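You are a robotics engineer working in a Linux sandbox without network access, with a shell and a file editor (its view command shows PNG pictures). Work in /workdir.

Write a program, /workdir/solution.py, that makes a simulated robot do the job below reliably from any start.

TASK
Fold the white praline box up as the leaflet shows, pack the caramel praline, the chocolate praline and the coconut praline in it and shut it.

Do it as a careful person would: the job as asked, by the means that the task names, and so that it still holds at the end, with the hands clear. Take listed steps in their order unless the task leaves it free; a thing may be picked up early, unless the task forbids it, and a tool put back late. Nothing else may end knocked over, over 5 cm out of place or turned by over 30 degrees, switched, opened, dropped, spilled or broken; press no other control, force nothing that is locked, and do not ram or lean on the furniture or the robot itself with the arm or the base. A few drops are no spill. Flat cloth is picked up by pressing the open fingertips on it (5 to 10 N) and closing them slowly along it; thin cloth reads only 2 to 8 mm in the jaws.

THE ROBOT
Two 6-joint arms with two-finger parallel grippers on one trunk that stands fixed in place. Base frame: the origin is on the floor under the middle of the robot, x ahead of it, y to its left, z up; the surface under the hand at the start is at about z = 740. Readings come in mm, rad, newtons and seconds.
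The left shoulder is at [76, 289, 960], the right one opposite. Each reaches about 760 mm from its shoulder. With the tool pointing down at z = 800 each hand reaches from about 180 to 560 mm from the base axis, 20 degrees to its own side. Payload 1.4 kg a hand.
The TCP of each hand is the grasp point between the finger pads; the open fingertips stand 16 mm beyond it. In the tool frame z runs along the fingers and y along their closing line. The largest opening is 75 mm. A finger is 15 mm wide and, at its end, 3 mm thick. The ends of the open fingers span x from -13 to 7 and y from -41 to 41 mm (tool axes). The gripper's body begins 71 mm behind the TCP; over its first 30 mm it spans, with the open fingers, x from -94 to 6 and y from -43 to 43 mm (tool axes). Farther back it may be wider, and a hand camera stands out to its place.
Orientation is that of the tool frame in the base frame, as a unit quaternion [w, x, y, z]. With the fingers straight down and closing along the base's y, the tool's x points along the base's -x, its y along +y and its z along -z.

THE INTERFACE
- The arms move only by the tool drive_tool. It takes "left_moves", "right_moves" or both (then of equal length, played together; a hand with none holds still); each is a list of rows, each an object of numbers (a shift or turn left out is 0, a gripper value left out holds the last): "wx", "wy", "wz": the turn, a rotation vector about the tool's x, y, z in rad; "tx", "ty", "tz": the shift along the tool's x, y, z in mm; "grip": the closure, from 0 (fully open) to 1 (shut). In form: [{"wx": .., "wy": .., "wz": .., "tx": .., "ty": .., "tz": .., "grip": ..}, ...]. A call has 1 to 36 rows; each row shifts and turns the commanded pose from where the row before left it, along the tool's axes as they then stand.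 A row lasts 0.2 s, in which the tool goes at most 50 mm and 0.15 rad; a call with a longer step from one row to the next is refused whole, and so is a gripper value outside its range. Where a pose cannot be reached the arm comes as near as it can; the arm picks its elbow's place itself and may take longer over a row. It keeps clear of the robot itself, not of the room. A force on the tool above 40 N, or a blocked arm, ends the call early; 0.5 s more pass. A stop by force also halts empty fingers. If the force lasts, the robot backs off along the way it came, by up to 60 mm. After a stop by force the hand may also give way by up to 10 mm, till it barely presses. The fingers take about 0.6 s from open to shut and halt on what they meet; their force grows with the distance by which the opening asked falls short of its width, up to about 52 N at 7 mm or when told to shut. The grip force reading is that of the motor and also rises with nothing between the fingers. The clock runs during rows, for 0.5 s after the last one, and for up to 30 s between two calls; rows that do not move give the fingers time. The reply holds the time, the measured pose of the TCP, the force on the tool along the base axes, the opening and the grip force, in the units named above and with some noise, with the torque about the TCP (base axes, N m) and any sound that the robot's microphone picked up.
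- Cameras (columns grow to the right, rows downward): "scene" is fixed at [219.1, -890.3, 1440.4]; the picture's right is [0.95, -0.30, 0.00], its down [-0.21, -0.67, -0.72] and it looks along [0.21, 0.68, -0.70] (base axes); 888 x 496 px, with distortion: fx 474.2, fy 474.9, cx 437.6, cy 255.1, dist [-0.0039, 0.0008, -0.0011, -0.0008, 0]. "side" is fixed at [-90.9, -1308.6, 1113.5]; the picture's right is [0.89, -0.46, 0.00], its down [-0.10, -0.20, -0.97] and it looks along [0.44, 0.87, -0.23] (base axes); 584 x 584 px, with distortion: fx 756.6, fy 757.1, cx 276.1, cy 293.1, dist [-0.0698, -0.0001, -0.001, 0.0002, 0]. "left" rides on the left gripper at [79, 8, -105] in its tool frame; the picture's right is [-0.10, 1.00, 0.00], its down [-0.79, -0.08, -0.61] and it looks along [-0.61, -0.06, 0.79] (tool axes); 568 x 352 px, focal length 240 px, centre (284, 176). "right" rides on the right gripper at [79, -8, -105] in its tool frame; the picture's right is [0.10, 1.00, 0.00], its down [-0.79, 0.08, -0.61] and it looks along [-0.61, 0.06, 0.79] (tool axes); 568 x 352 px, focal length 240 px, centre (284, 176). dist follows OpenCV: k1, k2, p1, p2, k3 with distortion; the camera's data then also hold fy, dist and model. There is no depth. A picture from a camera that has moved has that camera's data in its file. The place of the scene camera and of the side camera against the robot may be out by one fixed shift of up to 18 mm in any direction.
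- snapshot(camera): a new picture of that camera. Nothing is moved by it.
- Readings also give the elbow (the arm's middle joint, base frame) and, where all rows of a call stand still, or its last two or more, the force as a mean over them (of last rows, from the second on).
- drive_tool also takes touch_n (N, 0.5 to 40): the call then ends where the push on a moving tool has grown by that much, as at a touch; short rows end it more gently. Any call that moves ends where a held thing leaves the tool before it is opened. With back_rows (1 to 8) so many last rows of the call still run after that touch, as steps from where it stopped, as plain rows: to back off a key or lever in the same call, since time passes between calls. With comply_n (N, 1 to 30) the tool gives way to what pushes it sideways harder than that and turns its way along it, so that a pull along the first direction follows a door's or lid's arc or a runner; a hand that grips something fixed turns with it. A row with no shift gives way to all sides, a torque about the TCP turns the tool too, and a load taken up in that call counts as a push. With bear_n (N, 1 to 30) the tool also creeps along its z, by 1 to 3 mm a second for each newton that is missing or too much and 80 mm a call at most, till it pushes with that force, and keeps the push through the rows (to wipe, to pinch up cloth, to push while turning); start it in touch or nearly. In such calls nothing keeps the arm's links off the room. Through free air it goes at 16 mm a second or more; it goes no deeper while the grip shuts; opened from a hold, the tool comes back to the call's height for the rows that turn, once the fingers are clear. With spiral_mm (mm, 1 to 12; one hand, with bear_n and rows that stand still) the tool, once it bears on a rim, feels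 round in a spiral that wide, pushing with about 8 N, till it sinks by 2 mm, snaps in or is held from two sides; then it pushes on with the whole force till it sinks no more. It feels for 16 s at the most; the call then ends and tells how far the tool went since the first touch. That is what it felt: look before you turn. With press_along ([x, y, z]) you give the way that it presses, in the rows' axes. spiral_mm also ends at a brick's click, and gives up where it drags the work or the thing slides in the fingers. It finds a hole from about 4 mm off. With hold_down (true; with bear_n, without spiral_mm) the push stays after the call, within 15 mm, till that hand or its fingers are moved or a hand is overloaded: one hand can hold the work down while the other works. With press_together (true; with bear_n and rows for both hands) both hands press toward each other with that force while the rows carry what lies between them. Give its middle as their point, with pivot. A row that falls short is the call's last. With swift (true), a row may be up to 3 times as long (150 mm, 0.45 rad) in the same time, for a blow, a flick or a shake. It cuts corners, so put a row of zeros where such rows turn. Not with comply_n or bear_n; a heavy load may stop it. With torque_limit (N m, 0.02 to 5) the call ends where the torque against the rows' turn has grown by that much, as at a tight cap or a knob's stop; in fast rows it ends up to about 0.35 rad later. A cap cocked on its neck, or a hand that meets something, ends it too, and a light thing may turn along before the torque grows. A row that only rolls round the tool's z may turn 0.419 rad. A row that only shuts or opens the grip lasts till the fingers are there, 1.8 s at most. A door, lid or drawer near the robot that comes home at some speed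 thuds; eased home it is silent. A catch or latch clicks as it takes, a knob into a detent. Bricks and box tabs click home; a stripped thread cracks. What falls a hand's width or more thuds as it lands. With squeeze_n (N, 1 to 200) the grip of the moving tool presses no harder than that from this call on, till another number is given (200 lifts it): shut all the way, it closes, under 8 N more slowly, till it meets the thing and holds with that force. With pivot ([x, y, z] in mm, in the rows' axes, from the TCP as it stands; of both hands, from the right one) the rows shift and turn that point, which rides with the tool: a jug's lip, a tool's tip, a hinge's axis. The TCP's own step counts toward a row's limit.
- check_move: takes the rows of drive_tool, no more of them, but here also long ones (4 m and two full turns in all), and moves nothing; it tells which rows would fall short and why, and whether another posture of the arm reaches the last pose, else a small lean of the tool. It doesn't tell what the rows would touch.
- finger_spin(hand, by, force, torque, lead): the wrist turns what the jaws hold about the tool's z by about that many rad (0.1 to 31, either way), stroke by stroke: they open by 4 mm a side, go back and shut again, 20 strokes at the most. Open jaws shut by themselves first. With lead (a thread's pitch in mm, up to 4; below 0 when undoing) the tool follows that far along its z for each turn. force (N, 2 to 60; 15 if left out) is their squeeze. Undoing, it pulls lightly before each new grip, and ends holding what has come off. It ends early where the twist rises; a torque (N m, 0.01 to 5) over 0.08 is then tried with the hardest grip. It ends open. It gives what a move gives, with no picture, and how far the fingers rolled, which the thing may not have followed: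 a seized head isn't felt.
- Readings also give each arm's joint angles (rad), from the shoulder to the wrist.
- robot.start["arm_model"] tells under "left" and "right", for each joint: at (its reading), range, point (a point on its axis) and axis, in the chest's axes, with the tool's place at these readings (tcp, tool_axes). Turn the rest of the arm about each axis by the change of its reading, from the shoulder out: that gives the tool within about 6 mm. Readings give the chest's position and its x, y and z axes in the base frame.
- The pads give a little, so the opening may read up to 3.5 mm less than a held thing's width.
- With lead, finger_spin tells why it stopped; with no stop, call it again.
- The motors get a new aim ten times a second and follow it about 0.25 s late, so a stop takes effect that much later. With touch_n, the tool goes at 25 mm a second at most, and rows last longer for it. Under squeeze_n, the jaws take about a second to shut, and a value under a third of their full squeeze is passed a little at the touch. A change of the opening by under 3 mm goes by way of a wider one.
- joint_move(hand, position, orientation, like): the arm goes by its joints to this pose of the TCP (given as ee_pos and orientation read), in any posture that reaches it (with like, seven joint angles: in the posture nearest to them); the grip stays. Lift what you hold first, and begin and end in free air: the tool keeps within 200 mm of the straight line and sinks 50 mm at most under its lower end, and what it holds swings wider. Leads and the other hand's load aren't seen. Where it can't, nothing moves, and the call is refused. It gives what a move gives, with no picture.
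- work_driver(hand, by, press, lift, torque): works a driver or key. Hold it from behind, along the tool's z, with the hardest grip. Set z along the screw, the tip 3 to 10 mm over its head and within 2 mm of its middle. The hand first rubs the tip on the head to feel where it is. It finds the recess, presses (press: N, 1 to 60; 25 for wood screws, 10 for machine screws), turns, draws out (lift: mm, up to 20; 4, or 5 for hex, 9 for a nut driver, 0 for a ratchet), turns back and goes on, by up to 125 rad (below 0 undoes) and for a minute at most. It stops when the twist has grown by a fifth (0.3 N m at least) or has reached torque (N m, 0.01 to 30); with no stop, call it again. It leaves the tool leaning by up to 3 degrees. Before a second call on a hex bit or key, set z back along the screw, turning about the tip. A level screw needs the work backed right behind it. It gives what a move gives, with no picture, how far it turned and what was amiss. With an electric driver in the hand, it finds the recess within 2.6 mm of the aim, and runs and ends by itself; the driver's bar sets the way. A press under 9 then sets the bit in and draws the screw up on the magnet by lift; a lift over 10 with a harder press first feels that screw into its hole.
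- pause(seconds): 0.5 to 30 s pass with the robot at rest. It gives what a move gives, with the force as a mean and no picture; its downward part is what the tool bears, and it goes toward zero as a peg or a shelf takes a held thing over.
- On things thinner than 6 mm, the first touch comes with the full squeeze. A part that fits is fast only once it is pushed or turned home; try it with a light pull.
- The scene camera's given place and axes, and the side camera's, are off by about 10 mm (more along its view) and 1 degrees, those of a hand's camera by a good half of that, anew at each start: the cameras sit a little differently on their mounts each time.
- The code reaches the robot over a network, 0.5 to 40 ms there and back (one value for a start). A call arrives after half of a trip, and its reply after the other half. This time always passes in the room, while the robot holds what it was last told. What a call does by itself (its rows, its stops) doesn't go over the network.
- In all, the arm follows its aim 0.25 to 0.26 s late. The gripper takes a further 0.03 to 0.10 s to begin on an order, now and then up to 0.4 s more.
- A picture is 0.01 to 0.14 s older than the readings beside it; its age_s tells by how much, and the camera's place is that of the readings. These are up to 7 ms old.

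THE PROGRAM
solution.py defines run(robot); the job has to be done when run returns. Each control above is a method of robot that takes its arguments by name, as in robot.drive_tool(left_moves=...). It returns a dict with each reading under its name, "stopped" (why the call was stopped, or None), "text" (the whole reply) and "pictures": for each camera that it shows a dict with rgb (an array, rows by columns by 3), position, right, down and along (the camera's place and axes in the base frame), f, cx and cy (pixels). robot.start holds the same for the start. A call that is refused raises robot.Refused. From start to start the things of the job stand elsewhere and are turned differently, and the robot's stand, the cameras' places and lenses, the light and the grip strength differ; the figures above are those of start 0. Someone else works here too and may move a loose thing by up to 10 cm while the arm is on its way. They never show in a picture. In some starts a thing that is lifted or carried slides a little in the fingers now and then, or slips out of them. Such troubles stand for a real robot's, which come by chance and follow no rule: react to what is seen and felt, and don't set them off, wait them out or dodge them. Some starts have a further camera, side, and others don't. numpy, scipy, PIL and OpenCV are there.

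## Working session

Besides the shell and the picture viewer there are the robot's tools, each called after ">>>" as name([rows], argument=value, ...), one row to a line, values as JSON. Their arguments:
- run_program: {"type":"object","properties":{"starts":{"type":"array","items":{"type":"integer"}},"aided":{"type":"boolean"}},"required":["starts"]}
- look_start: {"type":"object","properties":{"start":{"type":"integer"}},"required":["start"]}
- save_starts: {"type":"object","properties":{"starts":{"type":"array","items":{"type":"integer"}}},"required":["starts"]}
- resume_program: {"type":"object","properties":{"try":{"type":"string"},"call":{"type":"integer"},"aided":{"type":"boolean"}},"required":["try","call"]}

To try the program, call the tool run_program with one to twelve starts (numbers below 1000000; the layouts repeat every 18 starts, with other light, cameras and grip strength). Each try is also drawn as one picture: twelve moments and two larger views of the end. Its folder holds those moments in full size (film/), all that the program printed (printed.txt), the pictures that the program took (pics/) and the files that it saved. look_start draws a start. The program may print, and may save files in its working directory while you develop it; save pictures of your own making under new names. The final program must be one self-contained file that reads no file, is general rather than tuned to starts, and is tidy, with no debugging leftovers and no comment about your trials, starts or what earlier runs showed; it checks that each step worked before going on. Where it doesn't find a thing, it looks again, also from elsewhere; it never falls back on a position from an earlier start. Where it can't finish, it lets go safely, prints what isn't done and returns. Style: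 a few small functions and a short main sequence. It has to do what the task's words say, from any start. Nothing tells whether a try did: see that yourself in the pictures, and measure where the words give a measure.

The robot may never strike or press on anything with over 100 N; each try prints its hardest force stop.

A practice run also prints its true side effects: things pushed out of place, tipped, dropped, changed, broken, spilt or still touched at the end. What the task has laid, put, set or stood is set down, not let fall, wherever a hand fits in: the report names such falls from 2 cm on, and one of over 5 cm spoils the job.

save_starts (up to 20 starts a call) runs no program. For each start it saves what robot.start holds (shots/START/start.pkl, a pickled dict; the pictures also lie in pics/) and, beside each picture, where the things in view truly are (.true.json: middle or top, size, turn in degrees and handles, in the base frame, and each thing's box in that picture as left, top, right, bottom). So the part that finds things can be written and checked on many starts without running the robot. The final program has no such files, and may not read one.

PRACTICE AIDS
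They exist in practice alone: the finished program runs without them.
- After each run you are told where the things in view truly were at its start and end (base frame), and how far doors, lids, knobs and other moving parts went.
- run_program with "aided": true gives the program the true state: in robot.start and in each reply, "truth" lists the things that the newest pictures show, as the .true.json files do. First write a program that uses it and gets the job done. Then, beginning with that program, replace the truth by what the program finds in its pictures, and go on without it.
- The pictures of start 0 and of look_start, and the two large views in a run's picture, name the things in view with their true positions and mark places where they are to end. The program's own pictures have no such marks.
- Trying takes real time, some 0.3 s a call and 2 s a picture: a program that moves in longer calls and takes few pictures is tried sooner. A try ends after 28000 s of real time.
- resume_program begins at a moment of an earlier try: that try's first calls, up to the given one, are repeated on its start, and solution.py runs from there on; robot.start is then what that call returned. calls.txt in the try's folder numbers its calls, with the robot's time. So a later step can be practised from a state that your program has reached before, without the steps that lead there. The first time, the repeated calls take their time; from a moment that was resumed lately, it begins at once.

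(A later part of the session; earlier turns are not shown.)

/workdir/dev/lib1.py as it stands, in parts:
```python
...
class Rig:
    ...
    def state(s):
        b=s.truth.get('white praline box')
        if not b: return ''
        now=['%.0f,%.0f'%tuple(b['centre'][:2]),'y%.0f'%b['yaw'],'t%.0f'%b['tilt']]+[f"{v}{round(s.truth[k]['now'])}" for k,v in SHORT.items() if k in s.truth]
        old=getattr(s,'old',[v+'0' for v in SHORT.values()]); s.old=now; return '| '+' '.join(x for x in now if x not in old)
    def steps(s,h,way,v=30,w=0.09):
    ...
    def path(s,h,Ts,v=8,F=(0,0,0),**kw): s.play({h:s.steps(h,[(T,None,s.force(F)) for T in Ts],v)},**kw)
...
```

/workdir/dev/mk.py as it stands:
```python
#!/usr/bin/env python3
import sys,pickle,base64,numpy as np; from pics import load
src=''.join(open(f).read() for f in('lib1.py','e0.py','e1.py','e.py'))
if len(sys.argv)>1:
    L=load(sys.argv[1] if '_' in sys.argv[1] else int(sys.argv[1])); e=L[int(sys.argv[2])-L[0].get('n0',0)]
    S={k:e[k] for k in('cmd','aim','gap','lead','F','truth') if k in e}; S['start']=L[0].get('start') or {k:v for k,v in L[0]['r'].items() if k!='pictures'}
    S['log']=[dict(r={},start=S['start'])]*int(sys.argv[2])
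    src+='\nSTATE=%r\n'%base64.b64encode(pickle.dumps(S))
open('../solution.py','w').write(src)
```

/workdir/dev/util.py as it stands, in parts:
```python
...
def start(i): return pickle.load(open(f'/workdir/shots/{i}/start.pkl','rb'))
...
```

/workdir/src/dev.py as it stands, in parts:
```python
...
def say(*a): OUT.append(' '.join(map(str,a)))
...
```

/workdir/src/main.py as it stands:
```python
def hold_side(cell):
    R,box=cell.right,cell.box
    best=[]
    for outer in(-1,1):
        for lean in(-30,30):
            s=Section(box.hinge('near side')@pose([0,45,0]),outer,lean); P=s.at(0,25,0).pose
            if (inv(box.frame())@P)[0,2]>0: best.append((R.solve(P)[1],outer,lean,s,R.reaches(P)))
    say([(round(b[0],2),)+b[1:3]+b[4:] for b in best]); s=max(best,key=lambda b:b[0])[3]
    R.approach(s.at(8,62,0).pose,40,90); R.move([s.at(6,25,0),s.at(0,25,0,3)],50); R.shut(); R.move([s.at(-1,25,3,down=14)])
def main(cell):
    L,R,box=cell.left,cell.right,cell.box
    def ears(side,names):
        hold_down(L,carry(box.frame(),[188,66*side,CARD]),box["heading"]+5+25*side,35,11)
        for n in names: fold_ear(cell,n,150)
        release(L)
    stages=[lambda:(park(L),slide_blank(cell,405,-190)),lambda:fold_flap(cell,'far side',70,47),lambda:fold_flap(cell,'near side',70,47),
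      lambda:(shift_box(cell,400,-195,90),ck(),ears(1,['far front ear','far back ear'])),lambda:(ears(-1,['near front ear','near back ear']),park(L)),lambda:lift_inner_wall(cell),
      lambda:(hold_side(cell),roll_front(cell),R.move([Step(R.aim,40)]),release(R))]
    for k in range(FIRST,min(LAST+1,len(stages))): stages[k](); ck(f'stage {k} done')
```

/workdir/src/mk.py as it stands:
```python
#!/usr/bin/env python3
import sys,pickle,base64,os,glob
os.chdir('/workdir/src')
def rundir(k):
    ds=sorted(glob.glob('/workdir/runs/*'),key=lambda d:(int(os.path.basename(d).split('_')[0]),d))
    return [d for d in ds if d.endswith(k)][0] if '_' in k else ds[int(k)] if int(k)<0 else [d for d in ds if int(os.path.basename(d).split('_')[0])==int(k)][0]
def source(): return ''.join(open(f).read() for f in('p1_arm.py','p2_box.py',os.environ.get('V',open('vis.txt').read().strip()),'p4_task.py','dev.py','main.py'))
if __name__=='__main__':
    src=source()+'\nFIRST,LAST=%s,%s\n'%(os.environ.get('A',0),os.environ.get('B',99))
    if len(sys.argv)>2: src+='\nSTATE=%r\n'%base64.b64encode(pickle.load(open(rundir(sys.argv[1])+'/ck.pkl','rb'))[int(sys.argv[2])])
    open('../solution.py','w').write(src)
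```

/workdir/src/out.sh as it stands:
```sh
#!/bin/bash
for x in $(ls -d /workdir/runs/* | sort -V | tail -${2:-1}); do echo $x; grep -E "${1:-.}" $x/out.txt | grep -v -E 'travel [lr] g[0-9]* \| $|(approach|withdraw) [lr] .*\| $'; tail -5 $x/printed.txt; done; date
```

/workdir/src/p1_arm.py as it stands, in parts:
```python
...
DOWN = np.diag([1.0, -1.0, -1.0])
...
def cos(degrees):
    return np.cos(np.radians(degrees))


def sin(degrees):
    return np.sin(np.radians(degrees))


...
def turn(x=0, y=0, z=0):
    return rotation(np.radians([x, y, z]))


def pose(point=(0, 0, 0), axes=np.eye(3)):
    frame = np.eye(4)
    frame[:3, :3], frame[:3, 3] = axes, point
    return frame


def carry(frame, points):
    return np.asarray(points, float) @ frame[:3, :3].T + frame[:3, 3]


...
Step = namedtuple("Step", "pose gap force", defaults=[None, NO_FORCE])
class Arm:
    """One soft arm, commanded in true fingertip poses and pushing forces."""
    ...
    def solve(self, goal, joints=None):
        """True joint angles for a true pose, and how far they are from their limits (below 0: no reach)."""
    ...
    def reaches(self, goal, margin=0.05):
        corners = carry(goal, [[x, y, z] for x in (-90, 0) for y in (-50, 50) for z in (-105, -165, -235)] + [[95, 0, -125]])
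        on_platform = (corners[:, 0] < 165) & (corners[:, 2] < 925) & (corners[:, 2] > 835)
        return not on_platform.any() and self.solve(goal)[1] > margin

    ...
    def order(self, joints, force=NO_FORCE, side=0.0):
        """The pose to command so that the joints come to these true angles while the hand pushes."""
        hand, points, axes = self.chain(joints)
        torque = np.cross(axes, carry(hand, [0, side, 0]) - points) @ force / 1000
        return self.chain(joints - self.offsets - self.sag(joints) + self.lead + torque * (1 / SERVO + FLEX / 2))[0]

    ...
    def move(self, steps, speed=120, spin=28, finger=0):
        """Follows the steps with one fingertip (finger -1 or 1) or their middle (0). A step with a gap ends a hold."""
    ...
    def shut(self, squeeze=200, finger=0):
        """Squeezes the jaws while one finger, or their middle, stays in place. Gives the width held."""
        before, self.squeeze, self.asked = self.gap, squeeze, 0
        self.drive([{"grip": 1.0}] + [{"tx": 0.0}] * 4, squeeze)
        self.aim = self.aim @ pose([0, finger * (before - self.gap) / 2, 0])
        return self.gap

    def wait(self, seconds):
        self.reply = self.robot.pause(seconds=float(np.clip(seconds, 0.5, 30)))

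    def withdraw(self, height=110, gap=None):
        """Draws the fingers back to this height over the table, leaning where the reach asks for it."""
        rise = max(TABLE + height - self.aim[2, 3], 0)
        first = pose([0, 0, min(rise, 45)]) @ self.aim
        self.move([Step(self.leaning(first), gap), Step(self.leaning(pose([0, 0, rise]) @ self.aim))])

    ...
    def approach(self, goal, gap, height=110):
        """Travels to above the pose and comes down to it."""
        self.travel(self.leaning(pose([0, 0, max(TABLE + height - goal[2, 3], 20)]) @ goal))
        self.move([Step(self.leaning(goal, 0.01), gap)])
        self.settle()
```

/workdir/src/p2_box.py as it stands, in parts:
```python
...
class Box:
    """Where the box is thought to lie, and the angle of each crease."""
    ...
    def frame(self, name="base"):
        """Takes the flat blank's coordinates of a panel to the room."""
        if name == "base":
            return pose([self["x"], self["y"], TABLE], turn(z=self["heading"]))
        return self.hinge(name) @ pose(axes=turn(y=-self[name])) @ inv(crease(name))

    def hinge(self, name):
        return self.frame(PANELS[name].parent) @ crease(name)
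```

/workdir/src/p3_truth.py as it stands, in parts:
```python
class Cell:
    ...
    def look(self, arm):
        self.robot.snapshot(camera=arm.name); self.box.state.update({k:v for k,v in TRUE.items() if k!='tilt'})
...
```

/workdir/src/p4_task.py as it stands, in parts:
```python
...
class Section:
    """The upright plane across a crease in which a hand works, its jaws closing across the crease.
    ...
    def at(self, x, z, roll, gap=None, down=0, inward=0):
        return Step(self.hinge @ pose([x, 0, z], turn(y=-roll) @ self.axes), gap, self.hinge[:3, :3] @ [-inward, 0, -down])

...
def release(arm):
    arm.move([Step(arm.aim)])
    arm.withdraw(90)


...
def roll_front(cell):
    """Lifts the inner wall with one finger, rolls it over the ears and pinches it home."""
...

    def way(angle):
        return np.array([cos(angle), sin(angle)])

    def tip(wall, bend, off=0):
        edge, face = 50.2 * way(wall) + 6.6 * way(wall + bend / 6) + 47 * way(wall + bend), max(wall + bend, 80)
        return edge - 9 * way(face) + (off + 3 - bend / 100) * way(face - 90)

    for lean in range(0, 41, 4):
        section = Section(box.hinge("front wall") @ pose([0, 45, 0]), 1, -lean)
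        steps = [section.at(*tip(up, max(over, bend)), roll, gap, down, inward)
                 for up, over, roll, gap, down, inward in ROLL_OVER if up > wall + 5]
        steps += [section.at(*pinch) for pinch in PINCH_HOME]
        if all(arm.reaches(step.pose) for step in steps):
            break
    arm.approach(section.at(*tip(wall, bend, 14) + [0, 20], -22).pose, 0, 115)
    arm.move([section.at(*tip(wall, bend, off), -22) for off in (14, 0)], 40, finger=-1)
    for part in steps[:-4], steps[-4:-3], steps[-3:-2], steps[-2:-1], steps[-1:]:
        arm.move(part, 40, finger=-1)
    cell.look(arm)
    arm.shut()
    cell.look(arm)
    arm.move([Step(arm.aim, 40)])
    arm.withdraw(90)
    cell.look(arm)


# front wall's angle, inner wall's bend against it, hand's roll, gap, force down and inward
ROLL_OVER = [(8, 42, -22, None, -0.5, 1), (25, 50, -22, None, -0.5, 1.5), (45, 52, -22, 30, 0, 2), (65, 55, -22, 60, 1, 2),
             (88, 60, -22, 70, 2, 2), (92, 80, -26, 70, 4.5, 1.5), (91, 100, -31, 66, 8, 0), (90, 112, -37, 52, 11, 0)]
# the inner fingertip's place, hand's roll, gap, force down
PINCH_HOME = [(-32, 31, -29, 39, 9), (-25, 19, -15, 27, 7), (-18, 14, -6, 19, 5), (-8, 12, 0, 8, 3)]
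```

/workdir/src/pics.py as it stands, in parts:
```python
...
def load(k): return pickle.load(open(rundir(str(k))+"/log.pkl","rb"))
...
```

>>> resume_program(try="035_start13", call=150, aided=true)

```text
start 13: the program ran to its end; ended at 391 s after 22 calls; force stops 0; side effects: none; picture: runs/038_start13/film.png
truly, at the start (base frame, mm): white praline box middle [404.0, -51.0, 741.0], turned 179.0 degrees; caramel praline middle [478.0, 294.0, 758.0], turned -86.0 degrees; white praline box inside top [404.0, -53.0, 743.0], turned 179.0 degrees; chocolate praline middle [398.0, 289.0, 758.0], turned -46.0 degrees; coconut praline middle [318.0, 283.0, 758.0], turned -6.0 degrees; white praline box right side middle [283.0, -50.0, 741.0], turned to 0.0 degrees (shut 90.0, open 0.0); praline board middle [398.0, 289.0, 745.0], turned 94.0 degrees; white praline box right front ear middle [284.0, 78.0, 741.0], turned to -0.0 degrees (shut 90.0, open 0.0); white praline box right back ear middle [281.0, -176.0, 741.0], turned to 0.0 degrees (shut 90.0, open 0.0); white praline box inner wall middle [406.0, 132.0, 741.0], turned to 0.0 degrees (shut 90.0, open 0.0); white praline box front wall middle [405.0, 76.0, 741.0], turned to -0.0 degrees (shut 90.0, open 0.0); white praline box wall top middle [406.0, 104.0, 741.0], turned to -0.0 degrees (shut 90.0, open 0.0); white praline box back wall middle [403.0, -178.0, 741.0], turned to -0.0 degrees (shut 90.0, open 0.0); white praline box left side middle [526.0, -52.0, 741.0], turned to 0.0 degrees (shut 90.0, open 0.0); white praline box right lid wing middle [290.0, -301.0, 741.0], turned to 0.0 degrees (shut 90.0, open 0.0); white praline box left front ear middle [527.0,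 75.0, 741.0], turned to -0.0 degrees (shut 90.0, open 0.0)
truly, at the end (base frame, mm): white praline box middle [414.0, -193.0, 741.0], turned 178.0 degrees; white praline box inside top [414.0, -194.0, 743.0], turned 178.0 degrees; chocolate praline middle [398.0, 289.0, 758.0], turned -46.0 degrees; coconut praline middle [318.0, 283.0, 758.0], turned -6.0 degrees; white praline box right front ear middle [345.0, -91.0, 772.0], turned to 87.8 degrees (shut 90.0, open 0.0); white praline box inner wall middle [418.0, -81.0, 798.0], turned to 75.8 degrees (shut 90.0, open 0.0); white praline box wall top middle [419.0, -59.0, 784.0], turned to 27.3 degrees (shut 90.0, open 0.0); white praline box front wall middle [418.0, -75.0, 761.0], turned to 51.2 degrees (shut 90.0, open 0.0); white praline box right back ear middle [336.0, -291.0, 772.0], turned to 84.3 degrees (shut 90.0, open 0.0); white praline box right side middle [312.0, -189.0, 766.0], turned to 78.0 degrees (shut 90.0, open 0.0); white praline box left front ear middle [485.0, -96.0, 767.0], turned to 87.6 degrees (shut 90.0, open 0.0); white praline box back wall middle [410.0, -319.0, 741.0], turned to 0.0 degrees (shut 90.0, open 0.0); white praline box left side middle [511.0, -196.0, 767.0], turned to 89.7 degrees (shut 90.0, open 0.0); white praline box left back ear middle [479.0, -295.0, 767.0], turned to 87.0 degrees (shut 90.0, open 0.0); white praline box right lid wing middle [294.0, -440.0, 742.0], turned to 0.1 degrees (shut 90.0, open 0.0); white praline box lid middle [405.0, -441.0, 741.0], turned to -0.0 degrees (shut 90.0, open 0.0)
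truly, parts that move: white praline box right side turns from 90 (shut) to 0 (open) degrees: 0 at the start, 0 to 92 on the way, 78 at the end; white praline box right front ear turns from 90 (shut) to 0 (open) degrees: -0 at the start, -0 to 90.1 on the way, 87.8 at the end; white praline box right back ear turns from 90 (shut) to 0 (open) degrees: 0 at the start, 0 to 88.5 on the way, 84.3 at the end; white praline box inner wall turns from 90 (shut) to 0 (open) degrees: 0 at the start, 0 to 137.4 on the way, 75.8 at the end; white praline box front wall turns from 90 (shut) to 0 (open) degrees: -0 at the start, -0.2 to 90.7 on the way, 51.2 at the end; white praline box wall top turns from 90 (shut) to 0 (open) degrees: -0 at the start, -0.4 to 56.4 on the way, 27.3 at the end; white praline box back wall turns from 90 (shut) to 0 (open) degrees: -0 at the start, -0.1 to 1.2 on the way, 0 at the end; white praline box left side turns from 90 (shut) to 0 (open) degrees: 0 at the start, 0 to 90.2 on the way, 89.7 at the end
```

```bash
cd /workdir/src && ./out.sh
```

```text
/workdir/runs/038_start13
[(np.float64(0.68), -1, -30, np.True_), (np.float64(0.53), 1, -30, np.True_)]
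153 hold_side r e 8,-6,12 F -1,5,10 g4 | 413,-204 h84 NS92 FF87
154 hold_side/shut r e 8,-6,12 F -1,3,7 g4/12 | h85
155 hold_side r e 6,-5,10 F 1,5,21 g4/11 | 413,-203
158 roll_fron l e 0,1,0 F 5,8,3 g0 | 
159 roll_fron l e 10,6,-15 F -1,-4,14 g52 | NF90 FF89 FW87 WT10 IW129
160 roll_fron l e 3,5,-14 F 3,5,7 g39 | FF90 FW90 WT9 IW137
161 roll_fron l e -3,5,-4 F -1,-1,0 g27 | 413,-202 NB87 WT17 stopped in row 3 (left hand): the held thing left the tool; the commanded pose is now the measured one
162 roll_fron l e -3,6,-3 F -7,-8,-1 g21 | 414,-201 h87 NS91 NB85 FW91 WT29 IW133 stopped in row 2 (left hand): the held thing left the tool; the commanded pose is now the measured one
163 roll_fron l e -1,7,-5 F 9,9,4 g10 | 414,-200 h88 NB84 WT53 IW124
165 roll_fron/shut l e 0,6,-4 F 4,4,3 g8/54 | 415,-199 WT56 IW123
167 roll_fron l e -5,2,-1 F -2,-1,2 g40 | 415,-198 FW88 WT39 IW113
168 roll_fron/withdraw l e 7,5,-21 F -1,-2,-3 g40 | 412,-194 h89 t1 NF89 FF88 FW60 WT28 IW81 BW1
170  r e 21,-10,39 F -2,-3,-4 g40 | 414,-194 h88 t0 NS78 NF88 FW51 WT27 IW76 BW0
171 release r e 21,-11,39 F 0,0,-2 g40 | 
== ck 172 stage 6 done t=391 cpu 1
== ck 172 end t=391 cpu 1
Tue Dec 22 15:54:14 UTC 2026
```

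```bash
cd /workdir/src && python3 - <<'EOF'
s=open('p4_task.py').read()
a=s.index("    for part in steps[:-4]"); b=s.index("# front wall's angle")
s=s[:a]+'''    for part in steps[:-4], steps[-4:-3], steps[-3:-2], steps[-2:-1], steps[-1:]:
        arm.move(part, 40, finger=-1)
    arm.shut()


'''+s[b:]
s=s.replace("(92, 80, -26, 70, 4.5, 1.5), (91, 100, -31, 66, 8, 0), (90, 112, -37, 52, 11, 0)","(92, 80, -26, 70, 3, 1.5), (91, 100, -31, 66, 3, 0), (90, 112, -37, 52, 3, 0)")
s=s.replace("[(-32, 31, -29, 39, 9), (-25, 19, -15, 27, 7), (-18, 14, -6, 19, 5), (-8, 12, 0, 8, 3)]","[(-32, 31, -29, 39, 3), (-25, 22, -15, 27, 2), (-18, 19, -6, 19, 1), (-8, 18, 0, 8, 1)]")
open('p4_task.py','w').write(s)
s=open('main.py').read()
s=s.replace("for outer in(-1,1):","for outer in(1,):").replace("pose([0,45,0])","pose([0,50,0])")
s=s.replace("def main(cell):",'''def press_top(cell):
    L,R,box=cell.left,cell.right,cell.box
    cell.look(R)
    spots=[pose(carry(box.frame(),[98,-60,56]),turn(z=box['heading'])@turn(x=lean)@turn(z=f)@DOWN) for f in(0,180) for lean in (28,)]
    say([R.solve(s)[1] for s in spots]); spot=max(spots,key=lambda s:R.solve(s)[1])
    R.approach(pose([0,0,15])@spot,0,100); cell.look(R); R.move([Step(spot),Step(spot,force=np.array([0,0,-6.]))],40)
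    L.shut(8)
    for f in(10,16,22,28,33):
        R.move([Step(spot,force=np.array([0,0,-1.*f]))]); R.wait(2); cell.look(R)
    R.move([Step(spot),Step(pose([0,0,30])@spot)]); L.move([Step(L.aim,40)]); L.withdraw(90); cell.look(L)
def main(cell):''')
s=s.replace("R.move([Step(R.aim,40)]),release(R))]","R.move([Step(R.aim,40)]),release(R)),lambda:press_top(cell)]")
open('main.py','w').write(s)
s=open('p4_task.py').read()
s=s.replace("for lean in range(0, 41, 4):\n        section = Section(box.hinge(\"front wall\")","for lean in range(20, 41, 4):\n        section = Section(box.hinge(\"front wall\")")
open('p4_task.py','w').write(s)
EOF
A=6 B=7 ./mk.py 35 150 && python3 fake.py; grep '^\[' /tmp/out.txt
```

```text
== ck 167 stage 6 done t=28 cpu 1
EXC Failed: the right hand cannot reach [ 466. -100.  805.] ['run:601', 'main:635', '<lambda>:634', 'press_top:621', 'move:192']
== ck 171 end t=31 cpu 1
clearance {0: (57, 165, array([ -74.,  -55., -120.]), array([-94., -55., -90.])), 1: (25, 170, array([-94.,  11., -90.]), array([  6., -40., -45.]))}
[(np.float64(0.51), 1, -30, np.True_)]
[-1, -1]
```

```bash
cd /workdir/src && cat > scratch.py <<'EOF'
import pickle,numpy as np
from mk import source
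G={}; exec(source(),G); globals().update(G)
from scipy.spatial.distance import cdist
def grid(x,y,z): return [[a,b,c] for a in np.linspace(*x) for b in np.linspace(*y) for c in np.linspace(*z)]
HAND=np.array(grid((-94,6,6),(-55,55,6),(-90,-120,2))+[[-44+36*np.cos(t),36*np.sin(t),z] for t in np.arange(0,6.28,.52) for z in range(-140,-281,-28)]+grid((60,100,3),(-22,22,3),(-105,-150,3))+grid((-45,6,3),(-40,40,3),(-45,-45,1))+grid((0,0,1),(-25,25,3),(0,0,1)))
class Rb: start=pickle.load(open('/workdir/shots/13/start.pkl','rb'))
L,R=Arm(Rb,'left'),Arm(Rb,'right'); box=Box(); box.state.update(x=402,y=-195,heading=90)
def clear(a,b): return cdist(carry(a,HAND),carry(b,HAND)).min()
def cmd(arm,P,f): q=arm.solve(P)[0]; return arm.order(q,np.array([0,0,-1.*f]))
EOF
cat > /tmp/s1.py <<'EOF'
import sys; sys.path.insert(0,'/workdir/src')
from scratch import *
res=[]
for yl,yr in((45,-60),(-50,65),(60,-60)):
  for ll in(0,10,20):
    PL=Section(box.hinge('front wall')@pose([0,yl,0]),1,-ll).at(-3,18,0).pose
    ok=all(L.reaches(Section(box.hinge('front wall')@pose([0,yl,0]),1,-ll).at(*a).pose) for a in((-3,18,0),(-10,40,-37),(90,20,-22)))
    if not ok: print(yl,ll,'no'); continue
    for lx in(-20,-10,0,10):
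      for ly in(0,-10,-20,-30):
        for f in range(0,360,30):
            P=box.frame()@pose([98,yr,56],turn(lx,ly)@turn(z=f)@DOWN)
            if R.reaches(P,.1): res.append((round(min(clear(PL,cmd(R,P,25)),clear(PL,P))),yl,yr,ll,lx,ly,f))
for ly in(0,-10,-20,-30): print(sorted([r for r in res if r[5]==ly])[::-1][:8])
EOF
python3 /tmp/s1.py
```

```text
-50 0 no
-50 10 no
[(30, 60, -60, 20, 10, 0, 180), (26, 60, -60, 20, 10, 0, 0), (21, 60, -60, 20, 10, 0, 30), (20, 45, -60, 20, 10, 0, 180), (20, 45, -60, 20, 10, 0, 0), (14, -50, 65, 20, -20, 0, 240), (12, 60, -60, 20, 0, 0, 180), (12, 45, -60, 20, 10, 0, 30)]
[(35, 60, -60, 20, 10, -10, 150), (26, 60, -60, 20, 10, -10, 0), (25, 60, -60, 20, 10, -10, 180), (25, 45, -60, 20, 10, -10, 150), (18, 60, -60, 20, 0, -10, 150), (16, 60, -60, 10, 10, -10, 150), (15, 45, -60, 20, 10, -10, 180), (14, 45, -60, 20, 10, -10, 0)]
[(35, 60, -60, 20, 10, -20, 150), (25, 60, -60, 20, 10, -20, 0), (24, 45, -60, 20, 10, -20, 150), (19, 60, -60, 20, 10, -20, 180), (17, 60, -60, 20, 0, -20, 150), (14, 60, -60, 10, 10, -20, 150), (13, 60, -60, 20, 10, -20, 120), (13, 45, -60, 20, 10, -20, 0)]
[(33, 60, -60, 20, 10, -30, 150), (24, 60, -60, 20, 10, -30, 120), (24, 60, -60, 20, 10, -30, 0), (21, 45, -60, 20, 10, -30, 150), (19, 45, -60, 20, 10, -30, 120), (16, 60, -60, 20, 10, -30, 180), (16, 60, -60, 20, 0, -30, 150), (16, 45, -60, 20, 0, -30, 120)]
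```

```bash
cd /workdir/src && cat > /tmp/s1.py <<'EOF'
import sys; sys.path.insert(0,'/workdir/src')
from scratch import *
for by in(-195,-120):
 box.state.update(y=by)
 for yl,yr in((-55,75),(65,-55)):
  res=[]
  RS=[]
  for lx in(-30,-20,-10,0,10):
      for ly in(0,-15,-30):
        for f in range(0,360,30):
            P=box.frame()@pose([98,yr,56],turn(lx,ly)@turn(z=f)@DOWN)
            if R.reaches(P,.1): RS.append((P,cmd(R,P,25),lx,ly,f))
  for o in(1,-1):
   for ll in(-20,-10,0,10,20,30):
    for rl in(0,-10):
     S=Section(box.hinge('front wall')@pose([0,yl,0]),o,-ll); PL=S.at(-3,18,rl).pose
     if not all(L.reaches(S.at(*a).pose) for a in((-3,18,rl),(-10,40,-37),(90,20,-22))): continue
     res+=[(round(min(clear(PL,r[0]),clear(PL,r[1]))),o,ll,rl,*r[2:]) for r in RS]
  for rl in(0,-10): print(by,yl,yr,sorted(r for r in res if r[3]==rl)[::-1][:6])
EOF
python3 /tmp/s1.py
```

```text
-195 -55 75 [(12, 1, 20, 0, -20, -30, 180), (12, 1, 20, 0, -20, -30, 90), (11, 1, 20, 0, -20, -30, 150), (11, 1, 20, 0, -30, -15, 30), (11, 1, 20, 0, -30, -30, 180), (11, 1, 20, 0, -30, -30, 150)]
-195 -55 75 [(17, 1, 10, -10, -10, -30, 0), (15, 1, 20, -10, -10, -30, 0), (15, 1, 10, -10, -30, -30, 150), (14, 1, 20, -10, -20, -30, 90), (14, 1, 10, -10, -30, -15, 120), (13, 1, 30, -10, -10, -30, 30)]
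-195 65 -55 [(51, 1, 30, 0, 10, -15, 150), (50, 1, 30, 0, 10, -30, 150), (46, 1, 30, 0, 10, 0, 180), (45, 1, 30, 0, 10, 0, 0), (45, 1, 30, 0, 10, -30, 0), (43, 1, 30, 0, 10, -15, 180)]
-195 65 -55 [(51, 1, 30, -10, 10, -15, 150), (50, 1, 30, -10, 10, -30, 150), (49, 1, 30, -10, 10, -30, 120), (47, 1, 30, -10, 10, -30, 0), (46, 1, 30, -10, 10, 0, 180), (45, 1, 30, -10, 10, 0, 0)]
-120 -55 75 [(14, 1, 10, 0, -30, -15, 30), (13, 1, 10, 0, -30, -30, 120), (12, 1, 20, 0, -20, -30, 180), (12, 1, 20, 0, -20, -30, 90), (12, 1, 10, 0, -20, -15, 240), (12, 1, 10, 0, -20, -30, 240)]
-120 -55 75 [(29, 1, 0, -10, -30, -30, 30), (26, 1, 0, -10, -20, -30, 240), (25, 1, 0, -10, -20, -15, 240), (23, 1, 0, -10, -30, 0, 210), (23, 1, 0, -10, -30, -15, 210), (23, 1, 0, -10, -30, -30, 180)]
-120 65 -55 [(51, 1, 30, 0, 10, -15, 150), (50, 1, 30, 0, 10, -30, 150), (45, 1, 30, 0, 10, -15, 180), (45, 1, 30, 0, 10, -30, 0), (40, 1, 30, 0, 10, -30, 180), (35, 1, 20, 0, 10, -15, 150)]
-120 65 -55 [(51, 1, 30, -10, 10, -15, 150), (50, 1, 30, -10, 10, -30, 150), (49, 1, 30, -10, 10, -30, 120), (47, 1, 30, -10, 10, -30, 0), (45, 1, 30, -10, 10, -15, 180), (40, 1, 30, -10, 10, -30, 180)]
```

```bash
cd /workdir/src && python3 - <<'EOF'
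s=open('p4_task.py').read()
s=s.replace("range(20, 41, 4)","range(30, 41, 4)").replace('pose([0, 45, 0]), 1, -lean','pose([0, 58, 0]), 1, -lean')
s=s.replace("(-18, 19, -6, 19, 1), (-8, 18, 0, 8, 1)","(-18, 22, -6, 19, 1), (-8, 24, 0, 8, 1)")
open('p4_task.py','w').write(s)
s=open('main.py').read()
a=s.index("    spots=["); b=s.index("    R.approach(pose([0,0,15])@spot")
s=s[:a]+"    spot=box.frame()@pose([98,-62,56],turn(10,-15)@turn(z=150)@DOWN)\n"+s[b:]
open('main.py','w').write(s)
EOF
A=6 B=7 ./mk.py 35 150 && python3 fake.py; grep '^\[' /tmp/out.txt
```

```text
== ck 167 stage 6 done t=28 cpu 1
== ck 192 stage 7 done t=53 cpu 1
== ck 192 end t=53 cpu 1
clearance {0: (55, 166, array([-94., -55., -90.]), array([-94., -55., -90.])), 1: (51, 172, array([-94.,  11., -90.]), array([  6.,  55., -90.]))}
[(np.float64(0.51), 1, -30, np.True_)]
```

>>> resume_program(try="035_start13", call=150, aided=true)

```text
start 13: the program ran to its end; ended at 400 s after 33 calls; force stops 0; side effects: treat box front is still touched; treat box roll is still touched; treat box inner is still touched; picture: runs/039_start13/film.png
truly, at the start (base frame, mm): white praline box middle [404.0, -51.0, 741.0], turned 179.0 degrees; caramel praline middle [478.0, 294.0, 758.0], turned -86.0 degrees; white praline box inside top [404.0, -53.0, 743.0], turned 179.0 degrees; chocolate praline middle [398.0, 289.0, 758.0], turned -46.0 degrees; coconut praline middle [318.0, 283.0, 758.0], turned -6.0 degrees; white praline box right side middle [283.0, -50.0, 741.0], turned to 0.0 degrees (shut 90.0, open 0.0); praline board middle [398.0, 289.0, 745.0], turned 94.0 degrees; white praline box right front ear middle [284.0, 78.0, 741.0], turned to -0.0 degrees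 (shut 90.0, open 0.0); white praline box right back ear middle [281.0, -176.0, 741.0], turned to 0.0 degrees (shut 90.0, open 0.0); white praline box inner wall middle [406.0, 132.0, 741.0], turned to 0.0 degrees (shut 90.0, open 0.0); white praline box front wall middle [405.0, 76.0, 741.0], turned to -0.0 degrees (shut 90.0, open 0.0); white praline box wall top middle [406.0, 104.0, 741.0], turned to -0.0 degrees (shut 90.0, open 0.0); white praline box back wall middle [403.0, -178.0, 741.0], turned to -0.0 degrees (shut 90.0, open 0.0); white praline box left side middle [526.0, -52.0, 741.0], turned to 0.0 degrees (shut 90.0, open 0.0); white praline box right lid wing middle [290.0, -301.0, 741.0], turned to 0.0 degrees (shut 90.0, open 0.0); white praline box left front ear middle [527.0, 75.0, 741.0], turned to -0.0 degrees (shut 90.0, open 0.0)
truly, at the end (base frame, mm): white praline box middle [401.0, -195.0, 741.0], turned 179.0 degrees; caramel praline middle [478.0, 294.0, 758.0], turned -86.0 degrees; white praline box inside top [401.0, -196.0, 743.0], turned 179.0 degrees; chocolate praline middle [398.0, 289.0, 758.0], turned -46.0 degrees; coconut praline middle [318.0, 283.0, 758.0], turned -6.0 degrees; white praline box right front ear middle [337.0, -95.0, 766.0], turned to 89.9 degrees (shut 90.0, open 0.0); white praline box left front ear middle [471.0, -98.0, 767.0], turned to 89.9 degrees (shut 90.0, open 0.0); white praline box inner wall middle [404.0, -99.0, 770.0], turned to 116.3 degrees (shut 90.0, open 0.0); white praline box front wall middle [404.0, -93.0, 767.0], turned to 90.4 degrees (shut 90.0, open 0.0); white praline box wall top middle [404.0, -97.0, 793.0], turned to 63.4 degrees (shut 90.0, open 0.0); white praline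 box right side middle [305.0, -192.0, 767.0], turned to 90.2 degrees (shut 90.0, open 0.0); white praline box left side middle [498.0, -197.0, 767.0], turned to 89.8 degrees (shut 90.0, open 0.0); white praline box left back ear middle [467.0, -296.0, 767.0], turned to 87.3 degrees (shut 90.0, open 0.0); white praline box right back ear middle [331.0, -292.0, 766.0], turned to 87.4 degrees (shut 90.0, open 0.0); white praline box back wall middle [398.0, -321.0, 742.0], turned to -0.0 degrees (shut 90.0, open 0.0); praline box leaflet middle [732.0, -55.0, 873.0], turned -75.0 degrees
truly, parts that move: white praline box right side turns from 90 (shut) to 0 (open) degrees: 0 at the start, 0 to 92 on the way, 90.2 at the end; white praline box right front ear turns from 90 (shut) to 0 (open) degrees: -0 at the start, -0 to 90.1 on the way, 89.9 at the end; white praline box right back ear turns from 90 (shut) to 0 (open) degrees: 0 at the start, 0 to 87.5 on the way, 87.4 at the end; white praline box inner wall turns from 90 (shut) to 0 (open) degrees: 0 at the start, 0 to 125.7 on the way, 116.3 at the end; white praline box front wall turns from 90 (shut) to 0 (open) degrees: -0 at the start, -0.1 to 90.6 on the way, 90.4 at the end; white praline box wall top turns from 90 (shut) to 0 (open) degrees: -0 at the start, -0.4 to 63.4 on the way, 63.4 at the end; white praline box back wall turns from 90 (shut) to 0 (open) degrees: -0 at the start, -0.1 to 0.1 on the way, -0 at the end; white praline box left side turns from 90 (shut) to 0 (open) degrees: 0 at the start, 0 to 89.8 on the way, 89.8 at the end
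```

```bash
cd /workdir/src && ./out.sh
```

```text
/workdir/runs/039_start13
[(np.float64(0.51), 1, -30, np.True_)]
153 hold_side r e 1,1,0 F 1,2,2 g3 | 403,-198 NS90 FF87
154 hold_side/shut r e 1,1,0 F 1,2,-1 g2/58 | NS91
155 hold_side r e -1,1,-1 F 1,6,16 g2/58 | NS92
158 roll_fron l e 2,2,-3 F 3,2,1 g0 | 
159 roll_fron l e -1,-1,4 F 0,1,7 g52 | NF90 FF90 FW90 WT39 IW66
160 roll_fron l e 0,0,2 F 5,2,5 g38 | FF89 FW87 WT44 IW89
161 roll_fron l e 1,-1,-1 F 4,0,4 g27 | FF90 FW88 WT42 IW111
162 roll_fron l e -1,-2,-2 F 7,2,0 g18 | FW90 WT40 IW124
163 roll_fron l e -2,-2,-5 F 4,1,-1 g10 | FW91 WT49 IW126
164 roll_fron/shut l e -1,-1,-5 F 3,0,-1 g8/59 | WT56 IW124
165  r e 0,6,-5 F 0,0,-3 g40 | 402,-196 WT57 IW123
166 release r e 1,5,-5 F -1,1,-3 g40 | 
167 release/withdraw r e 1,-2,2 F 0,1,-4 g40 | IW122
== ck 167 stage 6 done t=383 cpu 1
172 press_top r e -1,2,-3 F -1,1,8 g0 | 
173 press_top/shut l e 1,-1,-5 F 0,-1,0 g9/10 | NB87 FW90 WT58 IW121
174 press_top r e -1,2,-3 F 1,-4,13 g0 | WT59 IW120
175 pause 2.0 | WT60
177 press_top r e -1,2,-4 F -3,6,17 g0 | IW119
180 press_top r e -2,2,-5 F 0,-2,24 g0 | 401,-196 WT61
181 pause 2.0 | IW118
183 press_top r e -2,3,-6 F -2,3,28 g0 | NS90 WT63 IW116 right hand out of reach, approached as far as the arm can: row 2 (row 2: the arm would meet the other arm; short by 4.0 mm and 0.0 rad)
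EXC <run_path>.Stopped: the right arm was stopped: out of reach ['run:601', 'main:634', '<lambda>:633', 'press_top:623', 'move:203', 'drive:219']
== ck 183 end t=400 cpu 1
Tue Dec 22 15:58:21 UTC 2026
```

```bash
cd /workdir/src && ./pics.py -1 2 640 168 171 176:150,60,420,260 182:150,60,420,260
```

```text
(no output)
```

View /workdir/view/a.png

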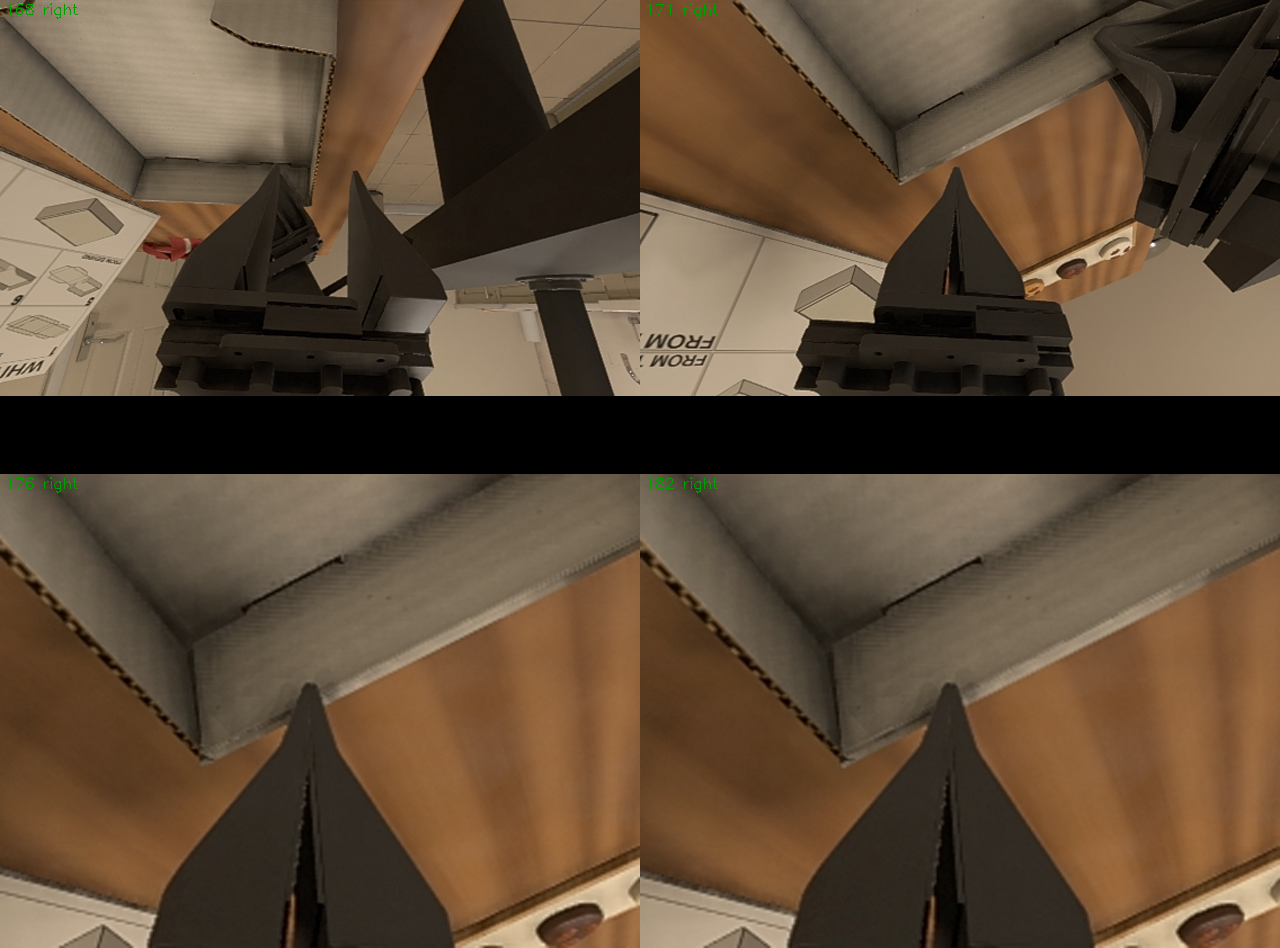

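```bash
cd /workdir/src && python3 - <<'EOF'
s=open('main.py').read()
a=s.index("    spot=box"); b=s.index("def main(cell)")
s=s[:a]+'''    spot=box.frame()@pose([98,-74,55],turn(12,-15)@turn(z=150)@DOWN)
    R.approach(pose([0,0,15])@spot,0,100); R.move([Step(spot),Step(spot,force=np.array([0,0,-14.]))],40)
    for f in(14,22,27):
        R.move([Step(spot,force=np.array([0,0,-1.*f]))])
        L.move([Step(L.aim@pose([0,-4,0]),17)],20,finger=1); L.wait(2); L.shut(12,1); L.wait(1)
    L.shut()
    R.move([Step(spot),Step(pose([0,0,30])@spot)]); L.move([Step(L.aim,40)]); L.withdraw(90); cell.look(L)
'''+s[b:]
open('main.py','w').write(s)
EOF
A=7 B=7 ./mk.py 39 167 && python3 fake.py
```

```text
EXC Failed: the right hand cannot reach [ 478. -100.  825.] ['run:601', 'main:635', '<lambda>:634', 'press_top:625', 'move:192']
== ck 187 end t=26 cpu 1
clearance {0: (63, 169, array([-94.,  11., -90.]), array([  6.,  40., -45.]))}
```

>>> resume_program(try="039_start13", call=167, aided=true)

```text
start 13: the program ran to its end; ended at 388 s after 4 calls; force stops 0; side effects: treat box front is still touched; treat box roll is still touched; treat box inner is still touched; picture: runs/040_start13/film.png
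truly, at the start (base frame, mm): white praline box middle [404.0, -51.0, 741.0], turned 179.0 degrees; caramel praline middle [478.0, 294.0, 758.0], turned -86.0 degrees; white praline box inside top [404.0, -53.0, 743.0], turned 179.0 degrees; chocolate praline middle [398.0, 289.0, 758.0], turned -46.0 degrees; coconut praline middle [318.0, 283.0, 758.0], turned -6.0 degrees; white praline box right side middle [283.0, -50.0, 741.0], turned to 0.0 degrees (shut 90.0, open 0.0); praline board middle [398.0, 289.0, 745.0], turned 94.0 degrees; white praline box right front ear middle [284.0, 78.0, 741.0], turned to -0.0 degrees (shut 90.0, open 0.0); white praline box right back ear middle [281.0, -176.0, 741.0], turned to 0.0 degrees (shut 90.0, open 0.0); white praline box inner wall middle [406.0, 132.0, 741.0], turned to 0.0 degrees (shut 90.0, open 0.0); white praline box front wall middle [405.0, 76.0, 741.0], turned to -0.0 degrees (shut 90.0, open 0.0); white praline box wall top middle [406.0, 104.0, 741.0], turned to -0.0 degrees (shut 90.0, open 0.0); white praline box back wall middle [403.0, -178.0, 741.0], turned to -0.0 degrees (shut 90.0, open 0.0); white praline box left side middle [526.0, -52.0, 741.0], turned to 0.0 degrees (shut 90.0, open 0.0); white praline box right lid wing middle [290.0, -301.0, 741.0], turned to 0.0 degrees (shut 90.0, open 0.0); white praline box left front ear middle [527.0, 75.0, 741.0], turned to -0.0 degrees (shut 90.0, open 0.0)
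truly, at the end (base frame, mm): white praline box middle [402.0, -195.0, 742.0], turned 179.0 degrees; caramel praline middle [478.0, 294.0, 758.0], turned -86.0 degrees; white praline box inside top [402.0, -197.0, 743.0], turned 179.0 degrees; chocolate praline middle [398.0, 289.0, 758.0], turned -46.0 degrees; coconut praline middle [318.0, 283.0, 758.0], turned -6.0 degrees; white praline box right front ear middle [338.0, -95.0, 766.0], turned to 90.0 degrees (shut 90.0, open 0.0); white praline box left front ear middle [472.0, -98.0, 767.0], turned to 90.0 degrees (shut 90.0, open 0.0); white praline box inner wall middle [405.0, -100.0, 771.0], turned to 122.2 degrees (shut 90.0, open 0.0); white praline box front wall middle [405.0, -94.0, 767.0], turned to 90.6 degrees (shut 90.0, open 0.0); white praline box wall top middle [405.0, -97.0, 794.0], turned to 57.1 degrees (shut 90.0, open 0.0); white praline box left side middle [499.0, -197.0, 767.0], turned to 89.8 degrees (shut 90.0, open 0.0); white praline box right side middle [307.0, -193.0, 767.0], turned to 91.8 degrees (shut 90.0, open 0.0); white praline box left back ear middle [468.0, -296.0, 767.0], turned to 87.3 degrees (shut 90.0, open 0.0); white praline box right back ear middle [332.0, -293.0, 766.0], turned to 87.5 degrees (shut 90.0, open 0.0); white praline box back wall middle [399.0, -322.0, 742.0], turned to 0.1 degrees (shut 90.0, open 0.0); praline box leaflet middle [732.0, -55.0, 873.0], turned -75.0 degrees
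truly, parts that move: white praline box right side turns from 90 (shut) to 0 (open) degrees: 0 at the start, 0 to 92 on the way, 91.8 at the end; white praline box right front ear turns from 90 (shut) to 0 (open) degrees: -0 at the start, -0 to 90.1 on the way, 90 at the end; white praline box right back ear turns from 90 (shut) to 0 (open) degrees: 0 at the start, 0 to 87.5 on the way, 87.5 at the end; white praline box inner wall turns from 90 (shut) to 0 (open) degrees: 0 at the start, 0 to 125.7 on the way, 122.2 at the end; white praline box front wall turns from 90 (shut) to 0 (open) degrees: -0 at the start, -0.1 to 90.6 on the way, 90.6 at the end; white praline box wall top turns from 90 (shut) to 0 (open) degrees: -0 at the start, -0.4 to 57.1 on the way, 57.1 at the end; white praline box back wall turns from 90 (shut) to 0 (open) degrees: -0 at the start, -0.1 to 0.1 on the way, 0.1 at the end; white praline box left side turns from 90 (shut) to 0 (open) degrees: 0 at the start, 0 to 89.8 on the way, 89.8 at the end
```

```bash
cd /workdir/src && ./out.sh
```

```text
/workdir/runs/040_start13
171 press_top r e -1,0,0 F -3,6,2 g0 |  right hand out of reach, approached as far as the arm can: row 4 (row 4: the arm would meet the other arm; short by 9.0 mm and 0.017 rad)
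EXC <run_path>.Stopped: the right arm was stopped: out of reach ['run:601', 'main:635', '<lambda>:634', 'press_top:620', 'move:203', 'drive:219']
== ck 171 end t=388 cpu 0
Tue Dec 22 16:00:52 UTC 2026
```

```bash
cd /workdir/src && python3 - <<'EOF'
s=open('p4_task.py').read()
a=s.index("    for part in steps[:-4]"); b=s.index("# front wall's angle")
s=s[:a]+'''    arm.move(steps[:-len(PINCH_HOME)], 40, finger=-1)
    cell.lean = lean


def pinch_home(cell):
    arm, box = cell.left, cell.box
    section = Section(box.hinge("front wall") @ pose([0, 45, 0]), 1, -cell.lean)
    for pinch in PINCH_HOME:
        arm.move([section.at(*pinch)], 30, finger=-1)
        if pinch[4] > 17:
            arm.wait(4)
    arm.shut()
    cell.look(arm)
    arm.move([Step(arm.aim, 40)])
    arm.withdraw(90)
    cell.look(arm)


'''+s[b:]
s=s.replace("range(30, 41, 4)","range(0, 41, 4)").replace('pose([0, 58, 0]), 1, -lean','pose([0, 45, 0]), 1, -lean')
a=s.index("PINCH_HOME = ")
s=s[:a]+"PINCH_HOME = [(-17.5, 52, -30, 22, 8, 4), (-14, 45, -22, 17, 18, 5), (-12, 34, -8, 13.6, 15, 4), (-8.5, 20, 0, 10, 12, 3)]\n"
open('p4_task.py','w').write(s)
s=open('main.py').read()
s=s.replace("roll_front(cell),R.move([Step(R.aim,40)]),release(R)),lambda:press_top(cell)]","roll_front(cell)),lambda:(pinch_home(cell),R.move([Step(R.aim,40)]),release(R))]")
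open('main.py','w').write(s)
EOF
A=6 B=7 ./mk.py 35 150 && python3 fake.py
```

```text
== ck 159 stage 6 done t=19 cpu 1
== ck 172 stage 7 done t=35 cpu 1
== ck 172 end t=35 cpu 1
clearance {1: (62, 167, array([ -14.,  -55., -120.]), array([-94., -55., -90.]))}
```

>>> resume_program(try="035_start13", call=150, aided=true)

```text
start 13: the program ran to its end; ended at 392 s after 22 calls; force stops 0; side effects: none; picture: runs/041_start13/film.png
truly, at the start (base frame, mm): white praline box middle [404.0, -51.0, 741.0], turned 179.0 degrees; caramel praline middle [478.0, 294.0, 758.0], turned -86.0 degrees; white praline box inside top [404.0, -53.0, 743.0], turned 179.0 degrees; chocolate praline middle [398.0, 289.0, 758.0], turned -46.0 degrees; coconut praline middle [318.0, 283.0, 758.0], turned -6.0 degrees; white praline box right side middle [283.0, -50.0, 741.0], turned to 0.0 degrees (shut 90.0, open 0.0); praline board middle [398.0, 289.0, 745.0], turned 94.0 degrees; white praline box right front ear middle [284.0, 78.0, 741.0], turned to -0.0 degrees (shut 90.0, open 0.0); white praline box right back ear middle [281.0, -176.0, 741.0], turned to 0.0 degrees (shut 90.0, open 0.0); white praline box inner wall middle [406.0, 132.0, 741.0], turned to 0.0 degrees (shut 90.0, open 0.0); white praline box front wall middle [405.0, 76.0, 741.0], turned to -0.0 degrees (shut 90.0, open 0.0); white praline box wall top middle [406.0, 104.0, 741.0], turned to -0.0 degrees (shut 90.0, open 0.0); white praline box back wall middle [403.0, -178.0, 741.0], turned to -0.0 degrees (shut 90.0, open 0.0); white praline box left side middle [526.0, -52.0, 741.0], turned to 0.0 degrees (shut 90.0, open 0.0); white praline box right lid wing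 middle [290.0, -301.0, 741.0], turned to 0.0 degrees (shut 90.0, open 0.0); white praline box left front ear middle [527.0, 75.0, 741.0], turned to -0.0 degrees (shut 90.0, open 0.0)
truly, at the end (base frame, mm): white praline box middle [405.0, -194.0, 741.0], turned 179.0 degrees; white praline box inside top [405.0, -196.0, 743.0], turned 179.0 degrees; chocolate praline middle [398.0, 289.0, 758.0], turned -46.0 degrees; coconut praline middle [318.0, 283.0, 758.0], turned -6.0 degrees; white praline box inner wall middle [407.0, -83.0, 797.0], turned to 79.0 degrees (shut 90.0, open 0.0); white praline box right front ear middle [333.0, -94.0, 772.0], turned to 87.8 degrees (shut 90.0, open 0.0); white praline box wall top middle [407.0, -61.0, 784.0], turned to 25.2 degrees (shut 90.0, open 0.0); white praline box right back ear middle [329.0, -292.0, 772.0], turned to 87.4 degrees (shut 90.0, open 0.0); white praline box front wall middle [407.0, -77.0, 761.0], turned to 51.9 degrees (shut 90.0, open 0.0); white praline box right side middle [303.0, -193.0, 766.0], turned to 78.0 degrees (shut 90.0, open 0.0); white praline box left front ear middle [474.0, -96.0, 767.0], turned to 87.6 degrees (shut 90.0, open 0.0); white praline box back wall middle [403.0, -321.0, 742.0], turned to 0.0 degrees (shut 90.0, open 0.0); white praline box left back ear middle [472.0, -295.0, 767.0], turned to 87.2 degrees (shut 90.0, open 0.0); white praline box left side middle [502.0, -196.0, 767.0], turned to 89.8 degrees (shut 90.0, open 0.0); white praline box right lid wing middle [289.0, -444.0, 742.0], turned to 0.1 degrees (shut 90.0, open 0.0); white praline box lid middle [401.0, -442.0, 742.0], turned to -0.0 degrees (shut 90.0, open 0.0)
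truly, parts that move: white praline box right side turns from 90 (shut) to 0 (open) degrees: 0 at the start, 0 to 92 on the way, 78 at the end; white praline box right front ear turns from 90 (shut) to 0 (open) degrees: -0 at the start, -0 to 90.2 on the way, 87.8 at the end; white praline box right back ear turns from 90 (shut) to 0 (open) degrees: 0 at the start, 0 to 87.5 on the way, 87.4 at the end; white praline box inner wall turns from 90 (shut) to 0 (open) degrees: 0 at the start, 0 to 136.8 on the way, 79 at the end; white praline box front wall turns from 90 (shut) to 0 (open) degrees: -0 at the start, -0.1 to 90.6 on the way, 51.9 at the end; white praline box wall top turns from 90 (shut) to 0 (open) degrees: -0 at the start, -0.4 to 55.4 on the way, 25.2 at the end; white praline box back wall turns from 90 (shut) to 0 (open) degrees: -0 at the start, -0 to 0.6 on the way, 0 at the end; white praline box left side turns from 90 (shut) to 0 (open) degrees: 0 at the start, 0 to 90.7 on the way, 89.8 at the end
```

```bash
cd /workdir/src && ./out.sh
```

```text
/workdir/runs/041_start13
[(np.float64(0.51), 1, -30, np.True_)]
153 hold_side r e 2,1,0 F 1,2,2 g3 | 403,-197 NS90 FF87
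154 hold_side/shut r e 2,1,0 F 1,3,1 g2/58 | 
155 hold_side r e 0,2,-1 F 2,6,14 g2/57 | NS92
158 roll_fron l e 0,1,0 F 4,5,1 g0 | 
159 roll_fron l e -2,0,2 F 1,2,6 g52 | NF90 FF90 FW90 WT13 IW93
== ck 159 stage 6 done t=374 cpu 1
160 pinch_hom l e -5,0,-19 F -2,-1,-2 g31 | FF89 FW86 WT1 IW132
161 pinch_hom l e -2,2,-20 F 6,3,12 g19 | FF90 FW90 WT19 IW137
162 pause 4.0 | FW91 WT20 IW136
163 pinch_hom l e -3,1,-13 F 7,2,11 g15 | WT35 IW131
164 pinch_hom l e -4,0,-2 F 0,-2,12 g12 | WT44 IW128
165 pinch_hom/shut l e -2,1,-3 F 8,6,11 g8/54 | FS91 NB87 WT55 IW124
167 pinch_hom l e -1,0,-16 F 4,4,-1 g40 | FS90 FW90 WT39 IW119
168 pinch_hom/withdraw l e 1,1,-3 F 7,6,-2 g40 | 404,-195 t1 FF88 FW52 WT25 IW79 BW1
170  r e 1,5,-4 F 0,1,-3 g40 | 405,-195 t0 NS78 NF88 BW0
171 release r e 1,5,-4 F 0,0,-3 g40 | 
== ck 172 stage 7 done t=392 cpu 1
== ck 172 end t=392 cpu 1
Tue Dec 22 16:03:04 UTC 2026
```

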